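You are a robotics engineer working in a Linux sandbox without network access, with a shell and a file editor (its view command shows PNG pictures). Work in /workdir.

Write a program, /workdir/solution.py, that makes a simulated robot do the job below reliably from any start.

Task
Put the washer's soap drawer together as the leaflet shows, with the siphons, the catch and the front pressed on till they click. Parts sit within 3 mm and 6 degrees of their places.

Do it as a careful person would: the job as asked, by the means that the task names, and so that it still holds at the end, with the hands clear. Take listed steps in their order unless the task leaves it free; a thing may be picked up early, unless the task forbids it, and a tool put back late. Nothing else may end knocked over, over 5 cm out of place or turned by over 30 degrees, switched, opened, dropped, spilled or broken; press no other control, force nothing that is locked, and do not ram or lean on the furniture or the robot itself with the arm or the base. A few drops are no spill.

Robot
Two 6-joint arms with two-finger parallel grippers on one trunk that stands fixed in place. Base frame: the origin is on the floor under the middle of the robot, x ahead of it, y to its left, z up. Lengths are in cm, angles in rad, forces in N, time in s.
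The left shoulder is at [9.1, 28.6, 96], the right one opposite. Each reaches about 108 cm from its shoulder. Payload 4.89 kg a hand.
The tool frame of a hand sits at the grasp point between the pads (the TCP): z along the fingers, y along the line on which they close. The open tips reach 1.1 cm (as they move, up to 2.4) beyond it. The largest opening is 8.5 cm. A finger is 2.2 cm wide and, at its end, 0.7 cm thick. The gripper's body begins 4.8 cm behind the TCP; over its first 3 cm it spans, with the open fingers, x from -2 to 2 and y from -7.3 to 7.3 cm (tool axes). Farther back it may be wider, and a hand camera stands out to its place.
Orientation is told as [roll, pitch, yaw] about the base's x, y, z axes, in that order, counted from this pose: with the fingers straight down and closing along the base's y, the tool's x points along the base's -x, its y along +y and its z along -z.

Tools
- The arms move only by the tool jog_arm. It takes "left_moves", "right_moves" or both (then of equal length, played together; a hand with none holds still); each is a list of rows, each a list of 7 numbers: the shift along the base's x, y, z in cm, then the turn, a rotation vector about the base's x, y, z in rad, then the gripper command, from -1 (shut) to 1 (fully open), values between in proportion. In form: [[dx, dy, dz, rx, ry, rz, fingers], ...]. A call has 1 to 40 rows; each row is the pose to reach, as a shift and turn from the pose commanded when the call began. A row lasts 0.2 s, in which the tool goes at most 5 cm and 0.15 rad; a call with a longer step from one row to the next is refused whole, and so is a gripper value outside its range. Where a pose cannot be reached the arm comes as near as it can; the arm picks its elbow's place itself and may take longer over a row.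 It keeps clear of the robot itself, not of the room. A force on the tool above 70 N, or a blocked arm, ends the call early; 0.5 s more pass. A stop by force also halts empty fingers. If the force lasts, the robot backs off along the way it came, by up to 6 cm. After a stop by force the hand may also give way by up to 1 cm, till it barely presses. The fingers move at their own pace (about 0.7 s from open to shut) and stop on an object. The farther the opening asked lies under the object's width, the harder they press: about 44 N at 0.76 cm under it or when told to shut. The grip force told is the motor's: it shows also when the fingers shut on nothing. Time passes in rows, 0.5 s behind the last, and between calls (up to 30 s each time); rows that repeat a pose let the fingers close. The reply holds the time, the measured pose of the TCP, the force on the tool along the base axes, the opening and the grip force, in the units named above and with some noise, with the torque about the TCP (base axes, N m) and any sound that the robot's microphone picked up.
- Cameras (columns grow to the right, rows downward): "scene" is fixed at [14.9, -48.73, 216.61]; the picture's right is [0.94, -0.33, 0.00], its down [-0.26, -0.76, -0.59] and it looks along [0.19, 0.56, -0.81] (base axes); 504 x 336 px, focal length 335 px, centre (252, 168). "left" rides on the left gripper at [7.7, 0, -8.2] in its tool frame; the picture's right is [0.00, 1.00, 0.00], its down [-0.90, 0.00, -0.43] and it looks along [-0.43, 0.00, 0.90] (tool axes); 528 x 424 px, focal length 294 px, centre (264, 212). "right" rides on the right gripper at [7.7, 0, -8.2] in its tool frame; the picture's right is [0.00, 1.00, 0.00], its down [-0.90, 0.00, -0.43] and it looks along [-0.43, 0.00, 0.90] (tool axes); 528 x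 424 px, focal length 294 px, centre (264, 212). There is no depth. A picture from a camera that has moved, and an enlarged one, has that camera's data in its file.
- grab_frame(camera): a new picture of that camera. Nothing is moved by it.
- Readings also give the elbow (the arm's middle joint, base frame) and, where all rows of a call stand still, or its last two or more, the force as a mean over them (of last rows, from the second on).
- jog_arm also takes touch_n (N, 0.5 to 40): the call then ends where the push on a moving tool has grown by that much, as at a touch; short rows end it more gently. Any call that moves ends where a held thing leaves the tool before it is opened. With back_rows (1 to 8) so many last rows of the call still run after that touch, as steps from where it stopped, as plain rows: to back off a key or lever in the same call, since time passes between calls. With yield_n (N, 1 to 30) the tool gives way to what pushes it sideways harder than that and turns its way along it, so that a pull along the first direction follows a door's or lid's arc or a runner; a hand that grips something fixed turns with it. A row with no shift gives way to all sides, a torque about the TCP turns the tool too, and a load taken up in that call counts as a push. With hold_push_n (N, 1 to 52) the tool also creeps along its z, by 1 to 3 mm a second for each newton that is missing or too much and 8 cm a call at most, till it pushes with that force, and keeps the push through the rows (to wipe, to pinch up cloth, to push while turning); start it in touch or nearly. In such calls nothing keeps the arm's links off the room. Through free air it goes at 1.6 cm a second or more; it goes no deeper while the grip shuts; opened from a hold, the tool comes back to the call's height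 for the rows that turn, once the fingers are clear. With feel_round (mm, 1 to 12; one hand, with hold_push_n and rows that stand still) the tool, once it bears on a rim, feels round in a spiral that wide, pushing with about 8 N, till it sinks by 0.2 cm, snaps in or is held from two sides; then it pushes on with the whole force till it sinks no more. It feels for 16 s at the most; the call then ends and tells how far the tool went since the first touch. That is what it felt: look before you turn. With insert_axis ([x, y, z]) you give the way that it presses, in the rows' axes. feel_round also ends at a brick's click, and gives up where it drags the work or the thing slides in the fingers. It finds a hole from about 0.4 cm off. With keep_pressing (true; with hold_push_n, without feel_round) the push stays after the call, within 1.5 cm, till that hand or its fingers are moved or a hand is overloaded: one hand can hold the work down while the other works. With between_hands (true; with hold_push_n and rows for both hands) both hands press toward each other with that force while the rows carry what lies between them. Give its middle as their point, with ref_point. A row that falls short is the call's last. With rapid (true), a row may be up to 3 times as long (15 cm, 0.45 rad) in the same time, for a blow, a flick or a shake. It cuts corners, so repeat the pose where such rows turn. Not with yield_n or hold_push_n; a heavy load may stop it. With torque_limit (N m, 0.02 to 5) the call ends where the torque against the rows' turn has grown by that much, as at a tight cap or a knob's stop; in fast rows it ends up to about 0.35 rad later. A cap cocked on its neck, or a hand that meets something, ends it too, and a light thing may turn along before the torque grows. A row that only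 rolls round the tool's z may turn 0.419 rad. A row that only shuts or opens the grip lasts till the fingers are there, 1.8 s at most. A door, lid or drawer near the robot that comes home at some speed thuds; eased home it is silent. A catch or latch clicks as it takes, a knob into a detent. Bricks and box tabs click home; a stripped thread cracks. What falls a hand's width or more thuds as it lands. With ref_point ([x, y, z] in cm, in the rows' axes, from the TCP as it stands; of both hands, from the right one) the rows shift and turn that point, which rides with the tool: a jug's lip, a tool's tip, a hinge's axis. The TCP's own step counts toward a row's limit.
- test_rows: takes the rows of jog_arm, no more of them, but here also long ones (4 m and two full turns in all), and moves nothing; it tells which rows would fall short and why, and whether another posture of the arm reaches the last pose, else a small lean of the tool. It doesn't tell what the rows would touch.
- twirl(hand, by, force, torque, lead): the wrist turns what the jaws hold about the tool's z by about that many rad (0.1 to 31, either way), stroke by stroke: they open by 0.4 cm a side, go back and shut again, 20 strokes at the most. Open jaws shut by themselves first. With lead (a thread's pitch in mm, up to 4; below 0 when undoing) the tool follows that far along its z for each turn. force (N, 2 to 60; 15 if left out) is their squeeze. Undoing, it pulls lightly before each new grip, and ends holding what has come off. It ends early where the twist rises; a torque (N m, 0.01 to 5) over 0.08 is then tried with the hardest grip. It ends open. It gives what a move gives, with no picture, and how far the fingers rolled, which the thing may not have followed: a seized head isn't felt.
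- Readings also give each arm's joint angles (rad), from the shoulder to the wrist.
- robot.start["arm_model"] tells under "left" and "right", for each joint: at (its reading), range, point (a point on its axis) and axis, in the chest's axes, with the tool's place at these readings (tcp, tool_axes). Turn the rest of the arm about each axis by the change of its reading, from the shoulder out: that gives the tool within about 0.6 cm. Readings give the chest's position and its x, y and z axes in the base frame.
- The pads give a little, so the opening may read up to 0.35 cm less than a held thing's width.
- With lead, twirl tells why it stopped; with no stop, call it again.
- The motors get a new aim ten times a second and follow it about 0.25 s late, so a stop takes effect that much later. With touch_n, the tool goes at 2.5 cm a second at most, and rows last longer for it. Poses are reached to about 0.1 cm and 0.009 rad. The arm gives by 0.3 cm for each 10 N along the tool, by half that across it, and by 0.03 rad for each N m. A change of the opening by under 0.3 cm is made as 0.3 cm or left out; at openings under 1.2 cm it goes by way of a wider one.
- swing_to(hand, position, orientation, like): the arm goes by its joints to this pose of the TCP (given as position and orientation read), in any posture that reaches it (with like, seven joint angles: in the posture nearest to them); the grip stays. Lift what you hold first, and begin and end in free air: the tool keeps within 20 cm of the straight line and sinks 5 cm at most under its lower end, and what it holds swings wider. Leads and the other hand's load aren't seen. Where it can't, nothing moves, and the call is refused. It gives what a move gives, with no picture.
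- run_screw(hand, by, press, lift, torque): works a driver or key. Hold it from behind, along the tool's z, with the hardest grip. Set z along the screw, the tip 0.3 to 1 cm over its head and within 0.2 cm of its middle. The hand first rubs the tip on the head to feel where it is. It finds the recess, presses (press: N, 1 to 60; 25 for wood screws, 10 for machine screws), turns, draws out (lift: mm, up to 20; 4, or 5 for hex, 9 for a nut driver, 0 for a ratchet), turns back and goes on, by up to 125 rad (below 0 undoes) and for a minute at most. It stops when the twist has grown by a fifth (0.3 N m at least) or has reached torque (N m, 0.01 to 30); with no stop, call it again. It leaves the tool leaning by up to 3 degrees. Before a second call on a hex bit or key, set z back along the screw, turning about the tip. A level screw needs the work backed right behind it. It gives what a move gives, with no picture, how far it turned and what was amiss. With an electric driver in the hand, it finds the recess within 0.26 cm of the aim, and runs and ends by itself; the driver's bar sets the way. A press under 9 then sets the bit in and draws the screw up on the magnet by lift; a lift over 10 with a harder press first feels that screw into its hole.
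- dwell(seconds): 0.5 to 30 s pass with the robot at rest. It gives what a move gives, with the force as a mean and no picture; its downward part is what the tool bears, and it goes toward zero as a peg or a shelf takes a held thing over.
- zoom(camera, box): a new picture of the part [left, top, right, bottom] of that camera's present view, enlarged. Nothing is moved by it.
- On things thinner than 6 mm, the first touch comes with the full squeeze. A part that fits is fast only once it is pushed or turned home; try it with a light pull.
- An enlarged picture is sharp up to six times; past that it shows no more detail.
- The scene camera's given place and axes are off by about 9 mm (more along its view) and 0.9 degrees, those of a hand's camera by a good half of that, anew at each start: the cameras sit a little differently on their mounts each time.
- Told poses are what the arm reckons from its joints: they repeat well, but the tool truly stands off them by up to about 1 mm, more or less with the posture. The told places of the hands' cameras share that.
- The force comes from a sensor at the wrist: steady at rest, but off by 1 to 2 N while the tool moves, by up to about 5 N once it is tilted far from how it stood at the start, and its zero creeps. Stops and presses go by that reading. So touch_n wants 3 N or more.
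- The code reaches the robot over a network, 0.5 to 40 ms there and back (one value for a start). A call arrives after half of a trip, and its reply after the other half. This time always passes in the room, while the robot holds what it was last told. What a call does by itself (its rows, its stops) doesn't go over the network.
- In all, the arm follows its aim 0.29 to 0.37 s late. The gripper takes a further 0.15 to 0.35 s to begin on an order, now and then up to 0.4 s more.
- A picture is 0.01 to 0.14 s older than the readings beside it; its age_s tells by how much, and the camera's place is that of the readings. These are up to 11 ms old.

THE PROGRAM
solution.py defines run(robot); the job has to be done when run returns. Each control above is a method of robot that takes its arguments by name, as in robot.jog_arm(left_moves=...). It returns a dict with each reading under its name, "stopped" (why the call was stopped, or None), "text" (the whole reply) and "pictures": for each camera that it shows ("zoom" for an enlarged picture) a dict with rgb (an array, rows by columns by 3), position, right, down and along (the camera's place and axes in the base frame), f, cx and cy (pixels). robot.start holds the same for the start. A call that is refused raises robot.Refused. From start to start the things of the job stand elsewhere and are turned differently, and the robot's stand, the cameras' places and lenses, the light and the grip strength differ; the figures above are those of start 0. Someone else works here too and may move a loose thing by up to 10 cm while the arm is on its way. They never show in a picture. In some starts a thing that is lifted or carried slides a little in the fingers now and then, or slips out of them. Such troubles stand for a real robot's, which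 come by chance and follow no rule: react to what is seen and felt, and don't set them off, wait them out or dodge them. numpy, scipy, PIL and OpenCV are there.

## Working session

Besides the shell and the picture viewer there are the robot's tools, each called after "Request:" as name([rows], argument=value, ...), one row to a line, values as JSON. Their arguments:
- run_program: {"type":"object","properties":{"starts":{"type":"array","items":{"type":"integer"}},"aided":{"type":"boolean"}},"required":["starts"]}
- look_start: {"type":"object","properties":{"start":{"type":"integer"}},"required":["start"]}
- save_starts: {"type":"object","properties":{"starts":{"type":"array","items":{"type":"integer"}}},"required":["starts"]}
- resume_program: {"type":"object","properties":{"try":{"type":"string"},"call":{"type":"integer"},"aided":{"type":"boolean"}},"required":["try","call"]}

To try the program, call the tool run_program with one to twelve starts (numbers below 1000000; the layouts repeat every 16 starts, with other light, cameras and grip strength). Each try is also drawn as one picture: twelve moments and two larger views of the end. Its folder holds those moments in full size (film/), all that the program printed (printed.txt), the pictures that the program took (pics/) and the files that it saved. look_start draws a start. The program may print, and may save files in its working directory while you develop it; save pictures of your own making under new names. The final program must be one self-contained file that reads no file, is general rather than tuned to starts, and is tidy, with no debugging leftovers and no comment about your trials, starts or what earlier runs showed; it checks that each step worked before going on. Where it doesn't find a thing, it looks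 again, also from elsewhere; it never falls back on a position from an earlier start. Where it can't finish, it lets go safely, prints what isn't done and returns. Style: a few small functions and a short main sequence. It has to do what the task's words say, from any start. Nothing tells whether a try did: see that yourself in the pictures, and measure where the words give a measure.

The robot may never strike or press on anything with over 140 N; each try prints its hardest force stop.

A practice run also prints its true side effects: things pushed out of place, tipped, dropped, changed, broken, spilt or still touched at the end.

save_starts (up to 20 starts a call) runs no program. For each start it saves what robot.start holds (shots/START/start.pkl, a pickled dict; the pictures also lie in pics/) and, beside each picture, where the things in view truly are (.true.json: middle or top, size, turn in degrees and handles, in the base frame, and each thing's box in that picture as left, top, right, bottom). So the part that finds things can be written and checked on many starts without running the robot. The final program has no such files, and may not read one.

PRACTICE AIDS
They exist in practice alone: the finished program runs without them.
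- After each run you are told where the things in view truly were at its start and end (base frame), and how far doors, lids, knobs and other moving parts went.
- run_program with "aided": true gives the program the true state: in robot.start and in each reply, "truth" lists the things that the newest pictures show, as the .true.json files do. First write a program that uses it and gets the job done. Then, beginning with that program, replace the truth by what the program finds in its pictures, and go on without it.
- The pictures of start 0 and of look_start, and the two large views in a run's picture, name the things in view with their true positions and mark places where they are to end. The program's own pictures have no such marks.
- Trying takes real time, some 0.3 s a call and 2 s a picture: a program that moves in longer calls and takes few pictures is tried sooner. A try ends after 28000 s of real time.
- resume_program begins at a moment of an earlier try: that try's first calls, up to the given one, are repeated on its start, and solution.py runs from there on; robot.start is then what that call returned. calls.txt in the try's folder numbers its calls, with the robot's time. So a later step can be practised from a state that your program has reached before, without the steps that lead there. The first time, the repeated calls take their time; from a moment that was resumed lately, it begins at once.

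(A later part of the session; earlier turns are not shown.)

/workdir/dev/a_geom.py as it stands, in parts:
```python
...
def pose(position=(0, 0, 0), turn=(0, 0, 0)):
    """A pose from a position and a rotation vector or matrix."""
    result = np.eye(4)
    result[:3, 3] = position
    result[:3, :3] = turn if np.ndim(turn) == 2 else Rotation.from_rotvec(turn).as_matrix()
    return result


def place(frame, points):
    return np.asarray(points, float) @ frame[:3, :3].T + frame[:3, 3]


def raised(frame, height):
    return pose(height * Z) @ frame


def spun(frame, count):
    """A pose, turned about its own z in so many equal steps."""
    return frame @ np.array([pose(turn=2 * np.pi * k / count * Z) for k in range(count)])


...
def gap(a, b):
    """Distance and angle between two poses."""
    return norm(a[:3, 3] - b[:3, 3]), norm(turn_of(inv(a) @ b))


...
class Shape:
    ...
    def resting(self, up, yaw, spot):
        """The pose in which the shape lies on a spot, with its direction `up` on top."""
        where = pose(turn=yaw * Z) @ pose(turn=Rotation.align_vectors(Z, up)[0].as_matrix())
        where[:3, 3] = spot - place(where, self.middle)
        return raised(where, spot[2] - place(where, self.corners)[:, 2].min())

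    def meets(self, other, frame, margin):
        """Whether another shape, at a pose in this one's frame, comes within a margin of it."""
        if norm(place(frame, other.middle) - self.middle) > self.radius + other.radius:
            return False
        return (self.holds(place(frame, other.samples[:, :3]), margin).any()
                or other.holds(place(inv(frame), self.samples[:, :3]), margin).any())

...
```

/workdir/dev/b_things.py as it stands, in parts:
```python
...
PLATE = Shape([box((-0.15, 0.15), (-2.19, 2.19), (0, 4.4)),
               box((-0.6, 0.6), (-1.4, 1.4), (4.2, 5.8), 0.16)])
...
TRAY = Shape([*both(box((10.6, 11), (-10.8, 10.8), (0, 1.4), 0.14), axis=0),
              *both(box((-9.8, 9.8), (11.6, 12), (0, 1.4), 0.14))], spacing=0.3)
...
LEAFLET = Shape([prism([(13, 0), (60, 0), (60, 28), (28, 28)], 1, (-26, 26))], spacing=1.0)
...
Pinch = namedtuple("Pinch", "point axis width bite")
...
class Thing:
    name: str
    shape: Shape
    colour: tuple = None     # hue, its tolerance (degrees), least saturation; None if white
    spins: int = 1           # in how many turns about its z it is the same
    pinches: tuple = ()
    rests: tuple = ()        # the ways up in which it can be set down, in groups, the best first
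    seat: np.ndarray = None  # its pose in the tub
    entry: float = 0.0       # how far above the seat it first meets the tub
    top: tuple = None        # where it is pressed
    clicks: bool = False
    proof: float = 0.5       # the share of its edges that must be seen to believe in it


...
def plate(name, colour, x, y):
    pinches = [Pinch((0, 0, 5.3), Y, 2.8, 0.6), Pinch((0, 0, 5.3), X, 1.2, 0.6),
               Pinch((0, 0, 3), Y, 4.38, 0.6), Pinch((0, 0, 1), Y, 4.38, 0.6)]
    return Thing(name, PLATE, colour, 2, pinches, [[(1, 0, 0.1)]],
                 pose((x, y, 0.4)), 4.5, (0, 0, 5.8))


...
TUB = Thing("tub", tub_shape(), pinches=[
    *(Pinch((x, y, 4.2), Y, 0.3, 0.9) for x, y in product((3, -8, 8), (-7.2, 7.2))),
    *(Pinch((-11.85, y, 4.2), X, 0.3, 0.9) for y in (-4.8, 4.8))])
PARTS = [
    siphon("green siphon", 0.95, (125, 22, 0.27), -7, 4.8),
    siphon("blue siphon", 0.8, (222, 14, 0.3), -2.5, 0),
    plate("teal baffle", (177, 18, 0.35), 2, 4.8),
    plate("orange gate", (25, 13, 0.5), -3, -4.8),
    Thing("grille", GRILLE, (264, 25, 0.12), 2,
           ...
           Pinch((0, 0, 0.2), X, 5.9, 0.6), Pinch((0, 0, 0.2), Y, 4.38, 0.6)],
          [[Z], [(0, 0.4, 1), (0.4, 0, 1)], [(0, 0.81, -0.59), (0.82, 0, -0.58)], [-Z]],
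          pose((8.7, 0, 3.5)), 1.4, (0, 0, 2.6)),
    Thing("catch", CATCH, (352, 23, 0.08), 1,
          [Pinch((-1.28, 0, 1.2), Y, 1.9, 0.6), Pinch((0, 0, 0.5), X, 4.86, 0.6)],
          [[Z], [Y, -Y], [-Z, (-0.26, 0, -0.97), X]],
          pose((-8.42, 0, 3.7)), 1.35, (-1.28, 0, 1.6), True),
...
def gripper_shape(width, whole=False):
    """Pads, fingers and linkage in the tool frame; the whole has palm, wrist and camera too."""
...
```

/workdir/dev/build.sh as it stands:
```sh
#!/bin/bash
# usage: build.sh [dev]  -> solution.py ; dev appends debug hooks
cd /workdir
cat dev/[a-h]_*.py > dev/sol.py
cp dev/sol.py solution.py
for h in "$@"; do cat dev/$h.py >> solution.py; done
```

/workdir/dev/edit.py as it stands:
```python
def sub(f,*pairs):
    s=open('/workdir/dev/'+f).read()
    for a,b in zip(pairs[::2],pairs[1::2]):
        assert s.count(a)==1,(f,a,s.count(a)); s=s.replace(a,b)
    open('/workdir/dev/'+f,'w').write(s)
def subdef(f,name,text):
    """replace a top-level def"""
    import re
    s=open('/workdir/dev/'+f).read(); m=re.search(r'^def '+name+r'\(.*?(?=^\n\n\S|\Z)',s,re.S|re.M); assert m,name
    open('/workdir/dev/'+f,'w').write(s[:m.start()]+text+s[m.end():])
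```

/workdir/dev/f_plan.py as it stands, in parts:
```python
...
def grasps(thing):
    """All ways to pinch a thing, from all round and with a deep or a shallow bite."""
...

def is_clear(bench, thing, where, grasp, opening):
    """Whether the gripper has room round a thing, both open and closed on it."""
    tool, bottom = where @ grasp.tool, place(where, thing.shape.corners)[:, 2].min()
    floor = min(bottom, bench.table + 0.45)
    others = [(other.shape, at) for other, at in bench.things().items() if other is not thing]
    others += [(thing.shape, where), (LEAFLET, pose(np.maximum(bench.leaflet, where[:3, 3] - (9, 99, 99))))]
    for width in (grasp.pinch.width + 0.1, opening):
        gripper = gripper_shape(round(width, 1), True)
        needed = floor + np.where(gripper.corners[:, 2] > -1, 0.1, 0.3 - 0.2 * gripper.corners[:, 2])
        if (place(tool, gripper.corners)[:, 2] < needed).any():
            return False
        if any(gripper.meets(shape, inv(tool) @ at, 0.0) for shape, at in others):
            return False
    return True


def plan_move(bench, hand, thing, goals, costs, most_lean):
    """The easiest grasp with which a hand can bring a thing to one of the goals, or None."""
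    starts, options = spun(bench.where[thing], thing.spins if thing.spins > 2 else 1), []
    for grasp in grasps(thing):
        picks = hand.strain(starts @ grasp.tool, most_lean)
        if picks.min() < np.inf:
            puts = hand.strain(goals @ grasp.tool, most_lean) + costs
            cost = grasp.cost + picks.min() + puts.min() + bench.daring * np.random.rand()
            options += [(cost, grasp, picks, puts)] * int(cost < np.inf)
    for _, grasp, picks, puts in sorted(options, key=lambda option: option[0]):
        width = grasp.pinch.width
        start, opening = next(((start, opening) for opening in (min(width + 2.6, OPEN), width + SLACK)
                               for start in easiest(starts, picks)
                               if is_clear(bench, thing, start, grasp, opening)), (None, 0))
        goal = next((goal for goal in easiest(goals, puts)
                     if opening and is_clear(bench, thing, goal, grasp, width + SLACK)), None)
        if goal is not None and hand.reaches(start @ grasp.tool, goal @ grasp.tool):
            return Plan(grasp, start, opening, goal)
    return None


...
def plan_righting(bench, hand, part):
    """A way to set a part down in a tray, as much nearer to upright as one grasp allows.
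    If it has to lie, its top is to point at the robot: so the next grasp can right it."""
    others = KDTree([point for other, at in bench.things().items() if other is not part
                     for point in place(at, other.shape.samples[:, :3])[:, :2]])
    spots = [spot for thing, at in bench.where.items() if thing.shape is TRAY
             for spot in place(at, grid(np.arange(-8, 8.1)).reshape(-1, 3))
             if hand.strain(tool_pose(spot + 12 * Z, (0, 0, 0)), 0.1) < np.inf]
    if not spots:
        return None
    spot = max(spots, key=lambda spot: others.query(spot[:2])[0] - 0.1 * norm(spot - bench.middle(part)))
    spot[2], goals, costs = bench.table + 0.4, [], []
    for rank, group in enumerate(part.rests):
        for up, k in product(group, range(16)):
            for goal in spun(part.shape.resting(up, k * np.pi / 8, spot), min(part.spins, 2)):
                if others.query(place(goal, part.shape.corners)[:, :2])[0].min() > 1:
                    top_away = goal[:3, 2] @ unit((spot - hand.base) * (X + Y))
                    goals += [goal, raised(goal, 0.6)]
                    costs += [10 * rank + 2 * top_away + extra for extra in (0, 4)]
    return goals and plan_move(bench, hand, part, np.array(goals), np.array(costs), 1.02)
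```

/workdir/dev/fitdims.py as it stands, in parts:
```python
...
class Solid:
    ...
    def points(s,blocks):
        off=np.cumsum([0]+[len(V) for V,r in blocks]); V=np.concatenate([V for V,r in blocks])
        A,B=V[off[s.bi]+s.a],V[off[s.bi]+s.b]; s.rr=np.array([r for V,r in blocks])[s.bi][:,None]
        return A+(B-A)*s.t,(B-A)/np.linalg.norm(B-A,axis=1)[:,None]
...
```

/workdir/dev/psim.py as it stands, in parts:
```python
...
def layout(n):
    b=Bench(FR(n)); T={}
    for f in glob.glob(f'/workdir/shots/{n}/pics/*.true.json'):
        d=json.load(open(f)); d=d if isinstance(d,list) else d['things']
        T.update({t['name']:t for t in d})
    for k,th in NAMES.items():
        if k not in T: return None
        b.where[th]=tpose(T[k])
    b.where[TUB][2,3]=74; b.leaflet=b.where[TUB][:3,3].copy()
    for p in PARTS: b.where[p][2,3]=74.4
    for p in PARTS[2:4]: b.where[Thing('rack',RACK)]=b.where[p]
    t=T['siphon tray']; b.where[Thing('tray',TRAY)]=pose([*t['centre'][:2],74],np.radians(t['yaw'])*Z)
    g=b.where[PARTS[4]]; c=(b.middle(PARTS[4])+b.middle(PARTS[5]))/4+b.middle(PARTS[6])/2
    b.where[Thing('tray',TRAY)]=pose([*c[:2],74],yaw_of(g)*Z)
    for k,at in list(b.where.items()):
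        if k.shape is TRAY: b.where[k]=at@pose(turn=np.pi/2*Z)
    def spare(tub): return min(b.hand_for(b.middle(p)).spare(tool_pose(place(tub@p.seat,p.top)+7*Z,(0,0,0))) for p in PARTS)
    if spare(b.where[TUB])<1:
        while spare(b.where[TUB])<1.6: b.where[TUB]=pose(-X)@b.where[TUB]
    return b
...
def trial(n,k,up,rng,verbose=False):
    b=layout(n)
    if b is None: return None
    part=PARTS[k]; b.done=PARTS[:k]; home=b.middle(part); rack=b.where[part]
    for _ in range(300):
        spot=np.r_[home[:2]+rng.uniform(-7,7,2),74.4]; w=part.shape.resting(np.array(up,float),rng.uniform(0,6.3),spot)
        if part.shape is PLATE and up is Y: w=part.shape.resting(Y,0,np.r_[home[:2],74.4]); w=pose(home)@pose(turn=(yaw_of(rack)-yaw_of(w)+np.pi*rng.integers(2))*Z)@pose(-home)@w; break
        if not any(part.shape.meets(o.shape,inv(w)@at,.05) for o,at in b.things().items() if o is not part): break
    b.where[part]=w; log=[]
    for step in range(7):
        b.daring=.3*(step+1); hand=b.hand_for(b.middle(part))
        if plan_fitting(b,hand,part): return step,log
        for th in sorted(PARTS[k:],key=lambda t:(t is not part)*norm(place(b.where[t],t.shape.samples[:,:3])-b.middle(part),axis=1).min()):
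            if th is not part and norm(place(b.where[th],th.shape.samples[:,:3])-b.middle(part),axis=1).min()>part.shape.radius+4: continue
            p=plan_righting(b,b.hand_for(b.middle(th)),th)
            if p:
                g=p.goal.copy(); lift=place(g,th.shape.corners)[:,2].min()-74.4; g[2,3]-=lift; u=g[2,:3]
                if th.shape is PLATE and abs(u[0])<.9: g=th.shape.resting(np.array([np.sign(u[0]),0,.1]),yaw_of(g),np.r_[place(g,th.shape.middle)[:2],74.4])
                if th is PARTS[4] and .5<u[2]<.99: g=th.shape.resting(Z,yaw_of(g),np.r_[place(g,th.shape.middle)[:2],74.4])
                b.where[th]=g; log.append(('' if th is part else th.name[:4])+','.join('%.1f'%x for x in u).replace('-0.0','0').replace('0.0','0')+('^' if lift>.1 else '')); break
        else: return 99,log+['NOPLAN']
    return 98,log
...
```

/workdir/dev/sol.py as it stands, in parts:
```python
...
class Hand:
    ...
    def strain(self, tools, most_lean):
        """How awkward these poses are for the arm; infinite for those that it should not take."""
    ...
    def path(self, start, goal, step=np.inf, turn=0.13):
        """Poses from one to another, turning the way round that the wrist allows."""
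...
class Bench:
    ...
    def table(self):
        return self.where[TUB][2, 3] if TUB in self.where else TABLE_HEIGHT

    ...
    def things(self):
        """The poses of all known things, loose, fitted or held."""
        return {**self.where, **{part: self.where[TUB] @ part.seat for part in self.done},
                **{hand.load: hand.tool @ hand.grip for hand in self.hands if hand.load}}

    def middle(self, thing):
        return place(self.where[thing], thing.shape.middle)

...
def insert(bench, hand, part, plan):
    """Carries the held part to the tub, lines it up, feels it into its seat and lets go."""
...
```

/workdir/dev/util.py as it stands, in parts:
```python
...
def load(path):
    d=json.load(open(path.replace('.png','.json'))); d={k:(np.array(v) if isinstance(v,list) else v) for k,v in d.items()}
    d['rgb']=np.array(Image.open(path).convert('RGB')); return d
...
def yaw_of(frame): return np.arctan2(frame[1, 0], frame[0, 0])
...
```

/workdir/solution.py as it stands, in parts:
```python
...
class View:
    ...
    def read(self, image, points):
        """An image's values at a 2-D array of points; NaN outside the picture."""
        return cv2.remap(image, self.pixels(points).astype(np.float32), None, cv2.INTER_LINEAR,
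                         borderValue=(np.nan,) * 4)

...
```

```bash
cd /workdir/dev; python3 - <<'E'
import sys; sys.path.insert(0,'/workdir/dev')
from edit import *
sub('psim.py',"t=T['siphon tray']; b.where[Thing('tray',TRAY)]=pose([*t['centre'][:2],74],np.radians(t['yaw'])*Z)","b.where[Thing('tray',TRAY)]=pose([*np.mean([b.middle(p) for p in PARTS[:4]],0)[:2],74],yaw_of(b.where[PARTS[2]])*Z)")
from psim import *
print([n for n in range(16) if layout(n)])
M=pickle.load(open('/workdir/runs/021_start77/meta.pkl','rb')); th=M[max(M)]['things']
b=layout(13)
print([(k,w[:3,3],np.degrees(yaw_of(w))) for k,w in th.items() if 'tray' in k]); print([(w[:3,3],np.degrees(yaw_of(w))) for k,w in b.where.items() if k.shape is TRAY])
E
(timeout 550 python3 psim.py 0,4,6 8 > /tmp/p1.txt 2>&1 &) ; timeout 550 python3 psim.py 2,5 8 > /tmp/p2.txt 2>&1; sleep 20; cat /tmp/p1.txt /tmp/p2.txt | cut -c1-330
```

```text
[0, 1, 2, 3, 4, 5, 6, 7, 8, 9, 10, 11, 12, 13, 14, 15]
[('tray10', array([70.072, 40.793, 73.986]), np.float64(-107.34155557288427)), ('tray11', array([ 69.744, -27.96 ,  74.109]), np.float64(86.43021781531723))]
[(array([70.425, 40.6  , 74.   ]), np.float64(-17.000000000000004)), (array([ 69.725, -28.025,  74.   ]), np.float64(-4.000000000000012))]
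green siphon [ 1.   0.  -0.1] steps [1, 2, 1, 1, 1, 2, 1, 2] 10s [] | eg ['0,0,1.0']
green siphon [-0. -0. -1.] steps [2, 2, 2, 2, 2, 2, 2, 2] 21s [] | eg ['1.0,0,-0.1', '0,0,1.0']
grille [-0. -0. -1.] steps [98, 2, 98, 98, 3, 98, 2, 2] 21s [(14, ['0,-0.8,-0.6', '0,-0.8,-0.6', '0,-0.8,-0.6', '0,-0.8,-0.6', '0,-0.8,-0.6', '0,-0.8,-0.6', '0,-0.8,-0.6']), (10, ['0,0.8,-0.6', '0,0.8,-0.6', '0,0.8,-0.6', '0,0.8,-0.6', '0,0.8,-0.6', '0,0.8,-0.6', '0,0.8,-0.6'])] | eg ['0,-0.8,-0.6', '0,-0.8,-0.6', '0,-0.8,-0.6',
grille [ 0.   0.8 -0.6] steps [98, 98, 98, 98, 98, 98, 98, 98] 30s [(5, ['0,0.8,-0.6', '0,0.8,-0.6', '0,0.8,-0.6', '0,0.8,-0.6', '0,0.8,-0.6', '0,0.8,-0.6', '0,0.8,-0.6']), (0, ['0,0.8,-0.6', '0,0.8,-0.6', '0,0.8,-0.6', '0,0.8,-0.6', '0,0.8,-0.6', '0,0.8,-0.6', '0,0.8,-0.6'])] | eg ['0,0.8,-0.6', '0,0.8,-0.6', '0,0.8,-0.6', '0,0
grille [ 0.8  0.  -0.6] steps [2, 98, 98, 1, 98, 98, 2, 98] 23s [(11, ['0.8,0,-0.6', '0.8,0,-0.6', '0.8,0,-0.6', '0.8,0,-0.6', '0.8,0,-0.6', '0.8,0,-0.6', '0.8,0,-0.6']), (7, ['0.8,0,-0.6', '0.8,0,-0.6', '0.8,0,-0.6', '0.8,0,-0.6', '0.8,0,-0.6', '0.8,0,-0.6', '0.8,0,-0.6'])] | eg ['0.8,0,-0.6', '0.4,0,0.9']
teal baffle [1.  0.  0.1] steps [0, 0, 0, 0, 0, 1, 0, 1] 3s [] | eg []
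teal baffle [-1.   0.   0.1] steps [1, 0, 1, 0, 1, 0, 0, 1] 4s [] | eg ['-1.0,0,0.1']
teal baffle [-0. -0. -1.] steps [1, 99, 1, 99, 99, 99, 1, 99] 7s [(8, ['NOPLAN']), (14, ['NOPLAN'])] | eg ['-1.0,0,0.1^']
teal baffle [0. 1. 0.] steps [99, 0, 0, 0, 99, 99, 0, 0] 2s [(11, ['NOPLAN']), (9, ['NOPLAN'])] | eg ['NOPLAN']
catch [0. 1. 0.] steps [98, 98, 98, 98, 98, 98, 98, 98] 16s [(0, ['0,1.0,0', '0,1.0,0', '0,1.0,0', '0,1.0,0', '0,1.0,0', '0,1.0,0', '0,1.0,0']), (8, ['0,1.0,0', '0,1.0,0', '0,1.0,0', '0,1.0,0', '0,1.0,0', '0,1.0,0', '0,1.0,0'])] | eg ['0,1.0,0', '0,1.0,0', '0,1.0,0', '0,1.0,0', '0,1.0,0', '0,1.0,0', '0,1.0,0']
catch [-0. -1. -0.] steps [98, 98, 99, 98, 98, 98, 98, 98] 16s [(7, ['0,-1.0,0', '0,-1.0,0', '0,-1.0,0', '0,-1.0,0', '0,-1.0,0', '0,-1.0,0', '0,-1.0,0']), (12, ['0,-1.0,0', '0,-1.0,0', '0,-1.0,0', '0,-1.0,0', '0,-1.0,0', '0,-1.0,0', '0,-1.0,0'])] | eg ['0,-1.0,0', '0,-1.0,0', '0,-1.0,0', '0,-1.0,0', '0,-1.0,0', '0,-1.0,0', '0,-1
catch [-0.3  0.  -1. ] steps [98, 98, 98, 98, 98, 98, 98, 98] 17s [(13, ['-0.3,0,-1.0', '-0.3,0,-1.0', '-0.3,0,-1.0', '-0.3,0,-1.0', '-0.3,0,-1.0', '-0.3,0,-1.0', '-0.3,0,-1.0']), (10, ['-0.3,0,-1.0', '-0.3,0,-1.0', '-0.3,0,-1.0', '-0.3,0,-1.0', '-0.3,0,-1.0', '-0.3,0,-1.0', '-0.3,0,-1.0'])] | eg ['-0.3,0,-1.0', '-0.3,0,-1.0', '
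catch [-0. -0. -1.] steps [98, 98, 98, 98, 98, 98, 98, 98] 20s [(11, ['-0.3,0,-1.0', '-0.3,0,-1.0', '-0.3,0,-1.0', '-0.3,0,-1.0', '-0.3,0,-1.0', '-0.3,0,-1.0', '-0.3,0,-1.0']), (0, ['0,1.0,0^', '0,1.0,0', '0,1.0,0', '0,1.0,0', '0,1.0,0', '0,1.0,0', '0,1.0,0'])] | eg ['-0.3,0,-1.0', '-0.3,0,-1.0', '-0.3,0,-1.0', '-0.3,0,-1.0', '-
catch [1. 0. 0.] steps [1, 2, 1, 1, 1, 1, 1, 1] 4s [] | eg ['0,0,1.0']
```

```bash
cd /workdir/dev; cat > /tmp/e2.py <<'E'
import sys; sys.path.insert(0,'/workdir/dev')
from edit import *
sub('psim.py',"""    for k,at in list(b.where.items()):
        if k.shape is TRAY: b.where[k]=at@pose(turn=np.pi/2*Z)
""","","""                b.where[th]=g;""","""                if th is PARTS[5] and abs(u[1])>.3 and abs(u[1])<.99: g=th.shape.resting(Z if u[2]>0 else np.sign(u[1])*Y,yaw_of(g),np.r_[place(g,th.shape.middle)[:2],74.4])
                b.where[th]=g;""")
subdef('f_plan.py','is_clear','''def over_table(bench, thing, poses, grasp, width):
    """At which of a thing's poses the gripper that holds it stays above the table."""
    def heights(frames, points):
        return frames[..., 2, :3] @ points.T + frames[..., 2, 3:]

    corners = gripper_shape(round(width, 1), True).corners
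    floor = heights(poses, thing.shape.corners).min(-1).clip(max=bench.table + 0.45)
    needed = np.where(corners[:, 2] > -1, 0.1, 0.3 - 0.2 * corners[:, 2])
    return (heights(poses @ grasp.tool, corners) - needed).min(-1) > floor


def is_clear(bench, thing, where, grasp, opening):
    """Whether the gripper has room round a thing, both open and closed on it."""
    leaflet = pose(np.maximum(bench.leaflet, where[:3, 3] - (9, 99, 99)))
    others = [*((other.shape, at) for other, at in {**bench.things(), thing: where}.items()),
              (LEAFLET, leaflet)]
    return over_table(bench, thing, where, grasp, opening) and not any(
        gripper_shape(round(width, 1), True).meets(shape, inv(where @ grasp.tool) @ at, 0.0)
        for width in (grasp.pinch.width + 0.1, opening) for shape, at in others)
''')
sub('f_plan.py','''    starts, options = spun(bench.where[thing], thing.spins if thing.spins > 2 else 1), []
    for grasp in grasps(thing):
        picks = hand.strain(starts @ grasp.tool, most_lean)
        if picks.min() < np.inf:
            puts = hand.strain(goals @ grasp.tool, most_lean) + costs
''','''    def strain(poses, grasp):
        return np.where(over_table(bench, thing, poses, grasp, grasp.pinch.width),
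                        hand.strain(poses @ grasp.tool, most_lean), np.inf)

    starts, options = spun(bench.where[thing], thing.spins if thing.spins > 2 else 1), []
    for grasp in grasps(thing):
        picks = strain(starts, grasp)
        if picks.min() < np.inf:
            puts = strain(goals, grasp) + costs
''','raised(goal, 0.6)','raised(goal, 0.8)','for extra in (0, 4)','for extra in (0, 5)')
sub('b_things.py','''               Pinch((0, 0, 3), Y, 4.38, 0.6), Pinch((0, 0, 1), Y, 4.38, 0.6)]
    return Thing(name, PLATE, colour, 2, pinches, [[(1, 0, 0.1)]],
''','''               *(Pinch((0, 0, z), Y, 4.38, 0.6) for z in (3, 0.6)),
               *(Pinch((0, y, 2), X, 0.3, 0.9) for y in (-1.5, 1.5))]
    return Thing(name, PLATE, colour, 2, pinches,
                 [[(1, 0, 0.1)], [(1, 0, -0.8), (0.4, 1, 0), (0.4, -1, 0)]],
''',
'[[Z], [(0, 0.4, 1), (0.4, 0, 1)], [(0, 0.81, -0.59), (0.82, 0, -0.58)], [-Z]]',
'''[[Z], [(0, 0.4, 1), (0.4, 0, 1)], [(0, 1.2, 1), (1.2, 0, 1)],
           [(0, 0.81, -0.59), (0.82, 0, -0.58)], [-Z]]''',
'''[[Z], [Y, -Y], [-Z, (-0.26, 0, -0.97), X]]''',
'''[[Z], [(0, 0.6, 1), (0, -0.6, 1)], [Y, -Y, X], [(0, 1, -0.45), (0, -1, -0.45)],
           [(-0.26, 0, -0.97)]]''',
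'rests: tuple = ()        # the ways up in which it can be set down, in groups, the best first',
'rests: tuple = ()        # the ways up in which it may be let go, in groups, the best first')
E
python3 /tmp/e2.py; cat /tmp/p1.txt | tail -6 | cut -c1-250
(timeout 550 python3 psim.py 0,4,6 6 > /tmp/p1.txt 2>&1 &) ; timeout 550 python3 psim.py 2,5 8 > /tmp/p2.txt 2>&1; sleep 100; cat /tmp/p1.txt /tmp/p2.txt | cut -c1-250
```

```text
grille [ 0.   0.8 -0.6] steps [98, 98, 98, 98, 98, 98, 98, 98] 30s [(5, ['0,0.8,-0.6', '0,0.8,-0.6', '0,0.8,-0.6', '0,0.8,-0.6', '0,0.8,-0.6', '0,0.8,-0.6', '0,0.8,-0.6']), (0, ['0,0.8,-0.6', '0,0.8,-0.6', '0,0.8,-0.6', '0,0.8,-0.6', '0,0.8,-0.6', '0
grille [ 0.8  0.  -0.6] steps [2, 98, 98, 1, 98, 98, 2, 98] 23s [(11, ['0.8,0,-0.6', '0.8,0,-0.6', '0.8,0,-0.6', '0.8,0,-0.6', '0.8,0,-0.6', '0.8,0,-0.6', '0.8,0,-0.6']), (7, ['0.8,0,-0.6', '0.8,0,-0.6', '0.8,0,-0.6', '0.8,0,-0.6', '0.8,0,-0.6', '0.8
grille [0. 1. 0.] steps [1, 1, 1, 1, 98, 1, 1, 1] 10s [(13, ['0,0.8,-0.6', '0,0.8,-0.6', '0,0.8,-0.6', '0,0.8,-0.6', '0,0.8,-0.6', '0,0.8,-0.6', '0,0.8,-0.6'])] | eg ['0,0,1.0']
front [0. 1. 0.] steps [1, 1, 98, 98, 98, 1, 2, 2] 24s [(8, ['0,0,1.0', '0,0,1.0', '0,0,1.0', '0,0,1.0', '0,0,1.0', '0,0,1.0', '0,0,1.0']), (5, ['0,0,1.0', '0,0,1.0', '0,0,1.0', '0,0,1.0', '0,0,1.0', '0,0,1.0', '0,0,1.0'])] | eg ['0,0,1.0']
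front [1. 0. 0.] steps [2, 2, 2, 2, 2, 2, 2, 2] 15s [] | eg ['0,-1.0,0', '0,0,1.0']
front [-1.   0.   0.3] steps [2, 2, 2, 2, 2, 2, 2, 2] 15s [] | eg ['0,1.0,0', '0,0,1.0']
green siphon [ 1.   0.  -0.1] steps [1, 2, 1, 1, 1, 2] 12s [] | eg ['0,0,1.0']
green siphon [-0. -0. -1.] steps [2, 2, 2, 2, 2, 2] 16s [] | eg ['1.0,0,-0.1', '0,0,1.0']
grille [-0. -0. -1.] steps [2, 2, 2, 2, 2, 2] 14s [] | eg ['-0.8,0,-0.6', '-0.8,0,0.6']
grille [ 0.   0.8 -0.6] steps [1, 1, 1, 2, 2, 1] 9s [] | eg ['0,0.8,0.6']
grille [ 0.8  0.  -0.6] steps [1, 1, 1, 1, 2, 1] 9s [] | eg ['0.4,0,0.9']
grille [0. 1. 0.] steps [1, 1, 1, 1, 1, 1] 6s [] | eg ['0,0,1.0']
front [0. 1. 0.] steps [1, 1, 98, 1, 1, 98] 20s [(8, ['0,0,1.0', '0,0,1.0', '0,0,1.0', '0,0,1.0', '0,0,1.0', '0,0,1.0', '0,0,1.0']), (3, ['0,0,1.0', '0,0,1.0', '0,0,1.0', '0,0,1.0', '0,0,1.0', '0,0,1.0', '0,0,1.0'])] | eg ['0,0,1.0']
front [1. 0. 0.] steps [2, 2, 2, 98, 2, 2] 19s [(4, ['0,-1.0,0', '0,0,1.0', '0,0,1.0', '0,0,1.0', '0,0,1.0', '0,0,1.0', '0,0,1.0'])] | eg ['0,1.0,0', '0,0,1.0']
front [-1.   0.   0.3] steps [2, 2, 2, 2, 2, 2] 14s [] | eg ['0,1.0,0', '0,0,1.0']
front [-1.   0.  -0.3] steps [2, 2, 2, 2, 2, 2] 14s [] | eg ['0,1.0,0', '0,0,1.0']
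front [-0. -0. -1.] steps [2, 2, 2, 2, 2, 2] 14s [] | eg ['0,1.0,0', '0,0,1.0']

front [-0. -0. -1.] steps [2, 2, 2, 2, 98, 2, 2, 2] 35s [(1, ['0,-1.0,0', '0,0,1.0', '0,0,1.0', '0,0,1.0', '0,0,1.0', '0,0,1.0', '0,0,1.0'])] | eg ['0,1.0,0', '0,0,1.0']
teal baffle [1.  0.  0.1] steps [0, 0, 0, 0, 1, 0, 1, 1] 10s [] | eg []
teal baffle [-1.   0.   0.1] steps [1, 0, 0, 1, 0, 0, 1, 0] 9s [] | eg ['-1.0,0,0.1']
teal baffle [-0. -0. -1.] steps [1, 1, 1, 1, 1, 1, 1, 1] 18s [] | eg ['1.0,0,0.1^']
teal baffle [0. 1. 0.] steps [0, 1, 0, 0, 0, 1, 1, 0] 9s [] | eg []
catch [0. 1. 0.] steps [99, 2, 2, 2, 2, 1, 1, 2] 11s [(13, ['NOPLAN'])] | eg ['NOPLAN']
catch [-0. -1. -0.] steps [1, 1, 2, 2, 1, 1, 1, 1] 5s [] | eg ['0,-0.5,0.9']
catch [-0.3  0.  -1. ] steps [98, 98, 98, 98, 98, 98, 98, 98] 19s [(14, ['-0.3,0,-1.0', '-0.3,0,-1.0', '-0.3,0,-1.0', '-0.3,0,-1.0', '-0.3,0,-1.0', '-0.3,0,-1.0', '-0.3,0,-1.0']), (0, ['-0.3,0,-1.0', '-0.3,0,-1.0', '-0.3,0,-1.0', '-0.3,0,-1.0', '-0.3
catch [-0. -0. -1.] steps [2, 3, 2, 2, 2, 2, 2, 2] 8s [] | eg ['0,1.0,0^', '0,0.5,0.9']
catch [1. 0. 0.] steps [2, 2, 1, 2, 1, 1, 2, 1] 5s [] | eg ['1.0,0,0', '0,0,1.0']
```

```bash
cd /workdir/dev; cat > /tmp/e3.py <<'E'
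import sys; sys.path.insert(0,'/workdir/dev')
from edit import *
sub('b_things.py','''[[Z], [(0, 0.6, 1), (0, -0.6, 1)], [Y, -Y, X], [(0, 1, -0.45), (0, -1, -0.45)],
           [(-0.26, 0, -0.97)]]''','''[[Z], [(0, 0.6, 1), (0, -0.6, 1)], [Y, -Y, X, (-1, 0, 0.3)],
           [(0, 1, -0.45), (0, -1, -0.45), (1, 0, -0.33)], [(-0.26, 0, -0.97)]]''',
'''[Pinch((-1.28, 0, 1.2), Y, 1.9, 0.6), Pinch((0, 0, 0.5), X, 4.86, 0.6)],''',
'''[Pinch((-1.28, 0, 1.2), Y, 1.9, 0.6), Pinch((-1.28, 0, 0.3), Y, 1.9, 0.6),
           *(Pinch((0, y, 0.5), X, 4.86, 0.6) for y in (0, -0.5, 0.5))],''')
sub('psim.py',"""                b.where[th]=g;""","""                if th is PARTS[5] and .9<abs(u[0])<.99: g=th.shape.resting(X if u[0]>0 else Z,yaw_of(g),np.r_[place(g,th.shape.middle)[:2],74.4])
                b.where[th]=g;""")
sub('f_plan.py','''                    goals += [goal, raised(goal, 0.8)]
                    costs += [10 * rank + 2 * top_away + extra for extra in (0, 5)]
''','''                    turn = gap(goal, bench.where[TUB])[1] * (part.spins == 1)
                    goals += [goal, raised(goal, 0.8)]
                    costs += [10 * rank + 2 * top_away + turn + extra for extra in (0, 5)]
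''')
E
python3 /tmp/e3.py
(timeout 550 python3 psim.py 6 16 > /tmp/p3.txt 2>&1 &) ; timeout 550 python3 psim.py 5 16 > /tmp/p2.txt 2>&1; sleep 60; cat /tmp/p3.txt /tmp/p2.txt | cut -c1-250
```

```text
front [0. 1. 0.] steps [1, 1, 2, 1, 1, 1, 1, 1, 2, 1, 1, 1, 1, 1, 1, 1] 26s [] | eg ['0,0,1.0']
front [1. 0. 0.] steps [2, 2, 2, 2, 2, 2, 2, 2, 2, 2, 2, 2, 2, 2, 2, 2] 38s [] | eg ['0,1.0,0', '0,0,1.0']
front [-1.   0.   0.3] steps [2, 2, 2, 2, 2, 2, 2, 2, 2, 2, 2, 2, 2, 2, 2, 2] 39s [] | eg ['0,1.0,0', '0,0,1.0']
front [-1.   0.  -0.3] steps [2, 2, 2, 2, 2, 2, 2, 2, 2, 2, 2, 2, 2, 2, 2, 2] 37s [] | eg ['0,1.0,0', '0,0,1.0']
catch [0. 1. 0.] steps [1, 1, 1, 2, 1, 1, 1, 1, 2, 1, 1, 2, 2, 1, 1, 1] 21s [] | eg ['0,0.5,0.9']
catch [-0. -1. -0.] steps [1, 1, 1, 1, 1, 1, 1, 1, 1, 1, 1, 1, 1, 1, 1, 1] 15s [] | eg ['0,-0.5,0.9']
catch [-0.3  0.  -1. ] steps [1, 1, 1, 2, 1, 1, 1, 1, 2, 1, 1, 2, 2, 1, 1, 1] 18s [] | eg ['-1.0,0,0.3']
catch [-0. -0. -1.] steps [2, 2, 2, 2, 2, 2, 2, 2, 1, 2, 1, 2, 2, 2, 2, 2] 27s [] | eg ['0,1.0,0', '0,0,1.0^']
catch [1. 0. 0.] steps [1, 2, 1, 2, 1, 1, 2, 1, 1, 1, 2, 1, 2, 1, 1, 1] 19s [] | eg ['0,0,1.0']
```

```bash
cd /workdir
dev/build.sh hook; python3 -c "import ast;ast.parse(open('solution.py').read())"
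```

```text
(no output)
```

Request:
run_program(starts=[72,100,101,102,103,104])

```text
start 72: the program ran to its end; ended at 1934 s after 782 calls; force stops 0; side effects: none; picture: runs/022_start72/film.png
truly, at the start (base frame, cm): dispenser drawer tub middle [80.1, 3.5, 76.5], turned -76.0 degrees; orange gate middle [82.9, 37.7, 77.3], turned -111.0 degrees; teal baffle middle [79.4, 28.4, 77.3], turned -111.0 degrees; softener grille middle [68.6, -24.0, 75.7], turned -90.0 degrees; blue siphon middle [72.1, 41.8, 77.1], turned -111.0 degrees; green siphon middle [68.6, 32.4, 77.1], turned -111.0 degrees; release catch middle [68.5, -34.3, 75.2], turned -90.0 degrees; drawer front middle [78.5, -29.0, 77.8], turned 180.0 degrees; siphon tray middle [75.5, 35.1, 74.9], turned -111.0 degrees; drawer front tray middle [73.5, -29.0, 74.7], turned -90.0 degrees
truly, at the end (base frame, cm): dispenser drawer tub middle [79.9, 1.6, 76.5], turned -76.0 degrees; orange gate middle [74.4, 3.7, 77.3], turned -76.0 degrees; teal baffle middle [84.9, 1.2, 77.3], turned -76.0 degrees; softener grille middle [82.0, -6.5, 78.9], turned -76.0 degrees; drawer front middle [78.5, -29.0, 77.8], turned 180.0 degrees
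catch: the catch slipped out of the fingers
catch: the catch is not where it was
catch: the catch is not where it was
catch: the catch is not where it was
catch: the catch is nowhere to be seen
catch: the catch cannot be gripped as it lies
catch: the catch cannot be gripped as it lies
catch: the catch is not where it was
catch: the catch is nowhere to be seen
Stopped: the catch could not be fitted
Not fitted: catch, front

start 100: the program ran to its end; ended at 590 s after 394 calls; force stops 0; side effects: none; picture: runs/022_start100/film.png
truly, at the start (base frame, cm): dispenser drawer tub middle [74.1, -8.4, 76.5], turned -87.0 degrees; orange gate middle [73.5, 25.7, 77.3], turned -77.0 degrees; teal baffle middle [75.7, 15.9, 77.3], turned -77.0 degrees; softener grille middle [64.3, -42.3, 75.7], turned -97.0 degrees; blue siphon middle [62.3, 23.1, 77.1], turned -77.0 degrees; green siphon middle [64.5, 13.4, 77.1], turned -77.0 degrees; release catch middle [63.0, -52.5, 75.2], turned -97.0 degrees; drawer front middle [73.6, -48.5, 77.8], turned 173.0 degrees; drawer front tray middle [68.7, -47.9, 74.7], turned -97.0 degrees; siphon tray middle [68.7, 19.5, 74.9], turned -77.0 degrees
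truly, at the end (base frame, cm): dispenser drawer tub middle [74.3, -8.5, 76.5], turned -87.0 degrees; orange gate middle [69.4, -5.3, 77.3], turned -87.0 degrees; teal baffle middle [79.2, -9.8, 77.3], turned -87.0 degrees; softener grille middle [74.7, -16.7, 78.9], turned -87.0 degrees; blue siphon middle [74.2, -5.6, 77.1], turned -97.0 degrees; green siphon middle [78.8, -0.9, 77.1], turned -77.0 degrees; drawer front middle [75.0, -21.7, 77.4], turned -87.0 degrees; drawer front tray middle [68.7, -47.9, 74.7], turned -97.0 degrees
The drawer is put together.

start 101: the program ran to its end; ended at 728 s after 442 calls; force stops 0; side effects: none; picture: runs/022_start101/film.png
truly, at the start (base frame, cm): dispenser drawer tub middle [89.9, 3.5, 76.5], turned -71.0 degrees; orange gate middle [87.8, 39.1, 77.3], turned -97.0 degrees; teal baffle middle [86.6, 29.2, 77.3], turned -97.0 degrees; softener grille middle [80.2, -23.2, 75.7], turned -93.0 degrees; blue siphon middle [76.4, 40.5, 77.1], turned -97.0 degrees; green siphon middle [75.2, 30.5, 77.1], turned -97.0 degrees; release catch middle [79.7, -33.4, 75.2], turned -93.0 degrees; drawer front middle [89.9, -28.7, 77.8], turned 177.0 degrees; siphon tray middle [81.3, 34.8, 74.9], turned -97.0 degrees; drawer front tray middle [84.9, -28.4, 74.7], turned -93.0 degrees
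truly, at the end (base frame, cm): dispenser drawer tub middle [80.1, 3.6, 76.5], turned -71.0 degrees; orange gate middle [74.5, 5.3, 77.3], turned -71.0 degrees; teal baffle middle [85.2, 3.6, 77.3], turned -71.0 degrees; softener grille middle [82.8, -4.3, 78.9], turned -71.0 degrees; blue siphon middle [79.2, 6.3, 77.1], turned -123.0 degrees; green siphon middle [82.3, 12.1, 77.1], turned -118.0 degrees; release catch middle [77.3, 11.9, 78.6], turned -71.0 degrees; drawer front middle [84.3, -9.0, 77.4], turned -71.0 degrees
grille: the grille is not where it was
The drawer is put together.

start 102: the program ran to its end; ended at 686 s after 430 calls; force stops 0; side effects: none; picture: runs/022_start102/film.png
truly, at the start (base frame, cm): dispenser drawer tub middle [77.8, 1.0, 76.5], turned -106.0 degrees; orange gate middle [81.6, 39.0, 77.3], turned -123.0 degrees; teal baffle middle [76.1, 30.6, 77.3], turned -123.0 degrees; softener grille middle [70.3, -22.5, 75.7], turned -98.0 degrees; blue siphon middle [72.0, 45.3, 77.1], turned -123.0 degrees; green siphon middle [66.5, 36.9, 77.1], turned -123.0 degrees; release catch middle [68.9, -32.7, 75.2], turned -98.0 degrees; drawer front middle [79.5, -28.8, 77.8], turned 172.0 degrees; drawer front tray middle [74.6, -28.1, 74.7], turned -98.0 degrees; siphon tray middle [73.8, 38.1, 74.9], turned -123.0 degrees
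truly, at the end (base frame, cm): dispenser drawer tub middle [75.8, 0.8, 76.5], turned -106.0 degrees; orange gate middle [72.1, 5.4, 77.3], turned -106.0 degrees; teal baffle middle [80.0, -2.1, 77.3], turned -106.0 degrees; softener grille middle [73.4, -7.1, 78.9], turned -106.0 degrees; blue siphon middle [76.6, 3.6, 77.1], turned -152.0 degrees; green siphon middle [82.5, 6.6, 77.1], turned -143.0 degrees; release catch middle [78.3, 9.3, 78.6], turned -106.0 degrees; drawer front middle [72.1, -11.9, 77.4], turned -106.0 degrees; siphon tray middle [73.8, 38.1, 74.9], turned -123.0 degrees
grille: the grille is not where it was
The drawer is put together.

start 103: the program ran to its end; ended at 629 s after 402 calls; force stops 0; side effects: none; picture: runs/022_start103/film.png
truly, at the start (base frame, cm): dispenser drawer tub middle [85.8, -4.1, 76.5], turned -94.0 degrees; orange gate middle [88.4, 35.0, 77.3], turned -75.0 degrees; teal baffle middle [91.0, 25.3, 77.3], turned -75.0 degrees; softener grille middle [79.4, -36.3, 75.7], turned -80.0 degrees; blue siphon middle [77.3, 32.0, 77.1], turned -75.0 degrees; green siphon middle [79.9, 22.4, 77.1], turned -75.0 degrees; release catch middle [81.1, -46.5, 75.2], turned -80.0 degrees; drawer front middle [90.0, -39.5, 77.8], turned -170.0 degrees; drawer front tray middle [85.1, -40.4, 74.7], turned -80.0 degrees; siphon tray middle [83.9, 28.6, 74.9], turned -75.0 degrees
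truly, at the end (base frame, cm): dispenser drawer tub middle [77.9, -2.0, 76.5], turned -94.0 degrees; orange gate middle [73.3, 1.7, 77.3], turned -94.0 degrees; teal baffle middle [82.6, -3.9, 77.3], turned -94.0 degrees; softener grille middle [77.3, -10.4, 78.9], turned -94.0 degrees; blue siphon middle [78.1, 0.9, 77.1], turned -93.0 degrees; green siphon middle [83.2, 5.0, 77.1], turned -80.0 degrees; release catch middle [78.5, 6.8, 78.6], turned -94.0 degrees; drawer front middle [77.0, -15.2, 77.4], turned -94.0 degrees
The drawer is put together.

start 104: the program ran to its end; ended at 641 s after 412 calls; force stops 0; side effects: none; picture: runs/022_start104/film.png
truly, at the start (base frame, cm): dispenser drawer tub middle [80.1, 3.5, 76.5], turned -76.0 degrees; orange gate middle [82.9, 37.7, 77.3], turned -111.0 degrees; teal baffle middle [79.4, 28.4, 77.3], turned -111.0 degrees; softener grille middle [68.6, -24.0, 75.7], turned -90.0 degrees; blue siphon middle [72.1, 41.8, 77.1], turned -111.0 degrees; green siphon middle [68.6, 32.4, 77.1], turned -111.0 degrees; release catch middle [68.5, -34.3, 75.2], turned -90.0 degrees; drawer front middle [78.5, -29.0, 77.8], turned 180.0 degrees; drawer front tray middle [73.5, -29.0, 74.7], turned -90.0 degrees; siphon tray middle [75.5, 35.1, 74.9], turned -111.0 degrees
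truly, at the end (base frame, cm): dispenser drawer tub middle [79.1, 3.2, 76.5], turned -76.0 degrees; orange gate middle [73.6, 5.3, 77.3], turned -76.0 degrees; teal baffle middle [84.1, 2.8, 77.3], turned -76.0 degrees; softener grille middle [81.1, -4.9, 78.9], turned -76.0 degrees; blue siphon middle [78.4, 6.0, 77.1], turned -145.0 degrees; green siphon middle [82.0, 11.5, 77.1], turned -118.0 degrees; release catch middle [77.0, 11.8, 78.6], turned -76.0 degrees; drawer front middle [82.3, -9.6, 77.4], turned -76.0 degrees
The drawer is put together.
```

```bash
cd /workdir; python3 dev/sum.py runs/022_start72 | cut -c1-420; python3 dev/sum.py runs/022_start101 | cut -c1-200
```

```text
== runs/022_start72
tub 3105/1989/87 | gre 312/0/99 | blu 248/0/99 | tea 94/-147/60 (16.5s) | ora 217/-183/73 | gri 526/-116/00 | cat 381/132/99 | fro 1012/752/87 | tra 1089/1086/72 | tra 364/352/59 | 
89 green : TUB p0,0,-76>0,0,-76 c0.00 T92 T91 T91 p0,0,4>0,0,-8 c0.00 t81 t80 t54 | L88(+0.02,-0.02,-1) T91 L86(+0.03,-0.04,-0) T90 i 20 30 40*snap T93 ck48[0.01,-0.03,-0.02]
155 blue s: p0,0,12>0,0,-20 c0.00 t75 t93 t50 | L94(+0.01,-0.01,-0) T88 L97(+0.03,-0.04,-0) T94 i 20 30*snap T96 ck68[-0.01,-0.01,0.00]
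193 teal b: p0,0,-111>0,0,-76 c0.00 t69 t93 t96 | L72(+0.13,+0.14,+0) T99 L73(+0.01,+0.05,-1) T99 i 8 T00 ck87[0.01,-0.18,-0.02]
243 orange: p0,0,-111>0,0,-76 c0.00 t99 t91 t94 | L73(+0.18,+0.09,-0) T96 L73(+0.00,+0.04,-0) T91 i 8 T93 ck00[0.02,0.01,-0.04]
279 grille: p0,0,90>0,0,104 c0.00 t99 t99 t97 | L93(-0.05,+0.32,-1) T87 L00(+0.00,+0.03,+1) T78 i 8 T94 ck00[0.04,0.01,-0.01]
321 catch: p0,0,90>0,0,104 c0.00 t95 t99 t97 | !!334 insert the catch slipped out of the fingers ex78@75,-5,75 up0.0,-1.0,-0.2
360 catch: NOPLAN p-2,14,11>0,0,-135 c1.70 t87 t00 !!368 track the catch is not where it was ex73@75,-5,76 up0.1,-1.0,-0.2
390 catch: NOPLAN p-3,3,11>0,-11,-135 c2.15 t94 !!396 track the catch is not where it was exFAIL44 exFAIL43 exFAIL36 exFAIL43 exFAIL33 exFAIL35 exFAIL49 ex53@108,16,82 up-0.8,-0.1,0.6
479 catch: NOPLAN p-4,-40,-28>0,-17,-135 c1.00 !!484 track the catch is not where it was exFAIL45 exFAIL49 exFAIL37 exFAIL37 exFAIL42 exFAIL30 exFAIL33 !!565 find the catch is nowhere to be seen ex77@75,-5,76 up0.3,-0.9,0.0
583 catch: NOPLAN NOPLAN !!583 advance the catch cannot be gripped as it lies exFAIL44 exFAIL41 exFAIL36 exFAIL38 exFAIL43 exFAIL36 exFAIL45 ex57@107,15,83 up0.7,-0.7,-0.1
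665 catch: NOPLAN NOPLAN !!665 advance the catch cannot be gripped as it lies ex78@75,-5,75 up0.1,-1.0,-0.3
682 catch: NOPLAN p-3,4,11>0,-11,-135 c2.15 t94 !!688 track the catch is not where it was exFAIL49 exFAIL47 exFAIL34 exFAIL43 exFAIL42 exFAIL30 exFAIL29 exFAIL46 !!781 find the catch is nowhere to be seen
== runs/022_start101
tub 2452/1144/81 | gre 294/0/96 | blu 236/0/96 | tea 128/-128/64 (15.2s) | ora 249/-238/77 | gri 522/-66/99 | cat 372/129/98 | fro 923/714/83 | tra 929/927/68 | tra 814/760/69 | 
90 green : TUB p0,0,-71>0,0,-71 c0.00 T92 T86 T80 p0,0,4>0,0,-15 c0.00 t84 t82 t55 | L98(+0.00,-0.25,+0) T92 L98(+0.01,-0.02,-0) T87 i 20 30 40*snap T89 ck56[0.01,0.00,0.02]
156 blue s: p0,0,12>0,0,-15 c0.00 t83 t97 t57 | L91(+0.08,-0.12,-1) T91 L00(+0.02,-0.02,-0) T92 i 20 30*snap T96 ck68[-0.01,-0.03,0.01]
203 teal b: p0,0,-96>0,0,-71 c0.00 t84 t93 t93 | L88(+0.04,-0.11,-1) T99 L89(-0.01,+0.01,+0) T99 i 8 T99 ck98[-0.04,-0.01,-0.06]
240 orange: p0,0,-97>0,0,-71 c0.00 t86 t87 t93 | L89(+0.07,-0.17,-1) T96 L89(-0.01,+0.03,-0) T93 i 8 T90 ck98[-0.01,0.03,-0.01]
280 grille: p0,0,87>-1,0,109 c0.00 t97 !!287 track the grille is not where it was ex93@86,-24,75 up-0.0,0.0,1.0
321 grille: p0,0,-8>0,0,19 c1.00 t99 t99 t99 | L00(-0.06,+0.23,-2) T86 L00(-0.01,+0.03,+1) T91 i 8 T92 ck94[0.01,0.08,-0.01]
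357 catch: p0,0,87>0,0,109 c0.00 t94 t95 t96 | L00(+0.03,-0.03,-0) T00 L99(-0.03,+0.10,-3) T00 i 20 30*snap T99 ck92[-0.02,-0.02,-0.04]
393 front: p0,0,-93>0,0,19 c0.00 t00 t00 t95 | L88(-0.03,+0.53,+3) T95 L88(+0.00,+0.04,+0) T00 i 20*snap T94 ck98[0.03,-0.03,-0.01]
```

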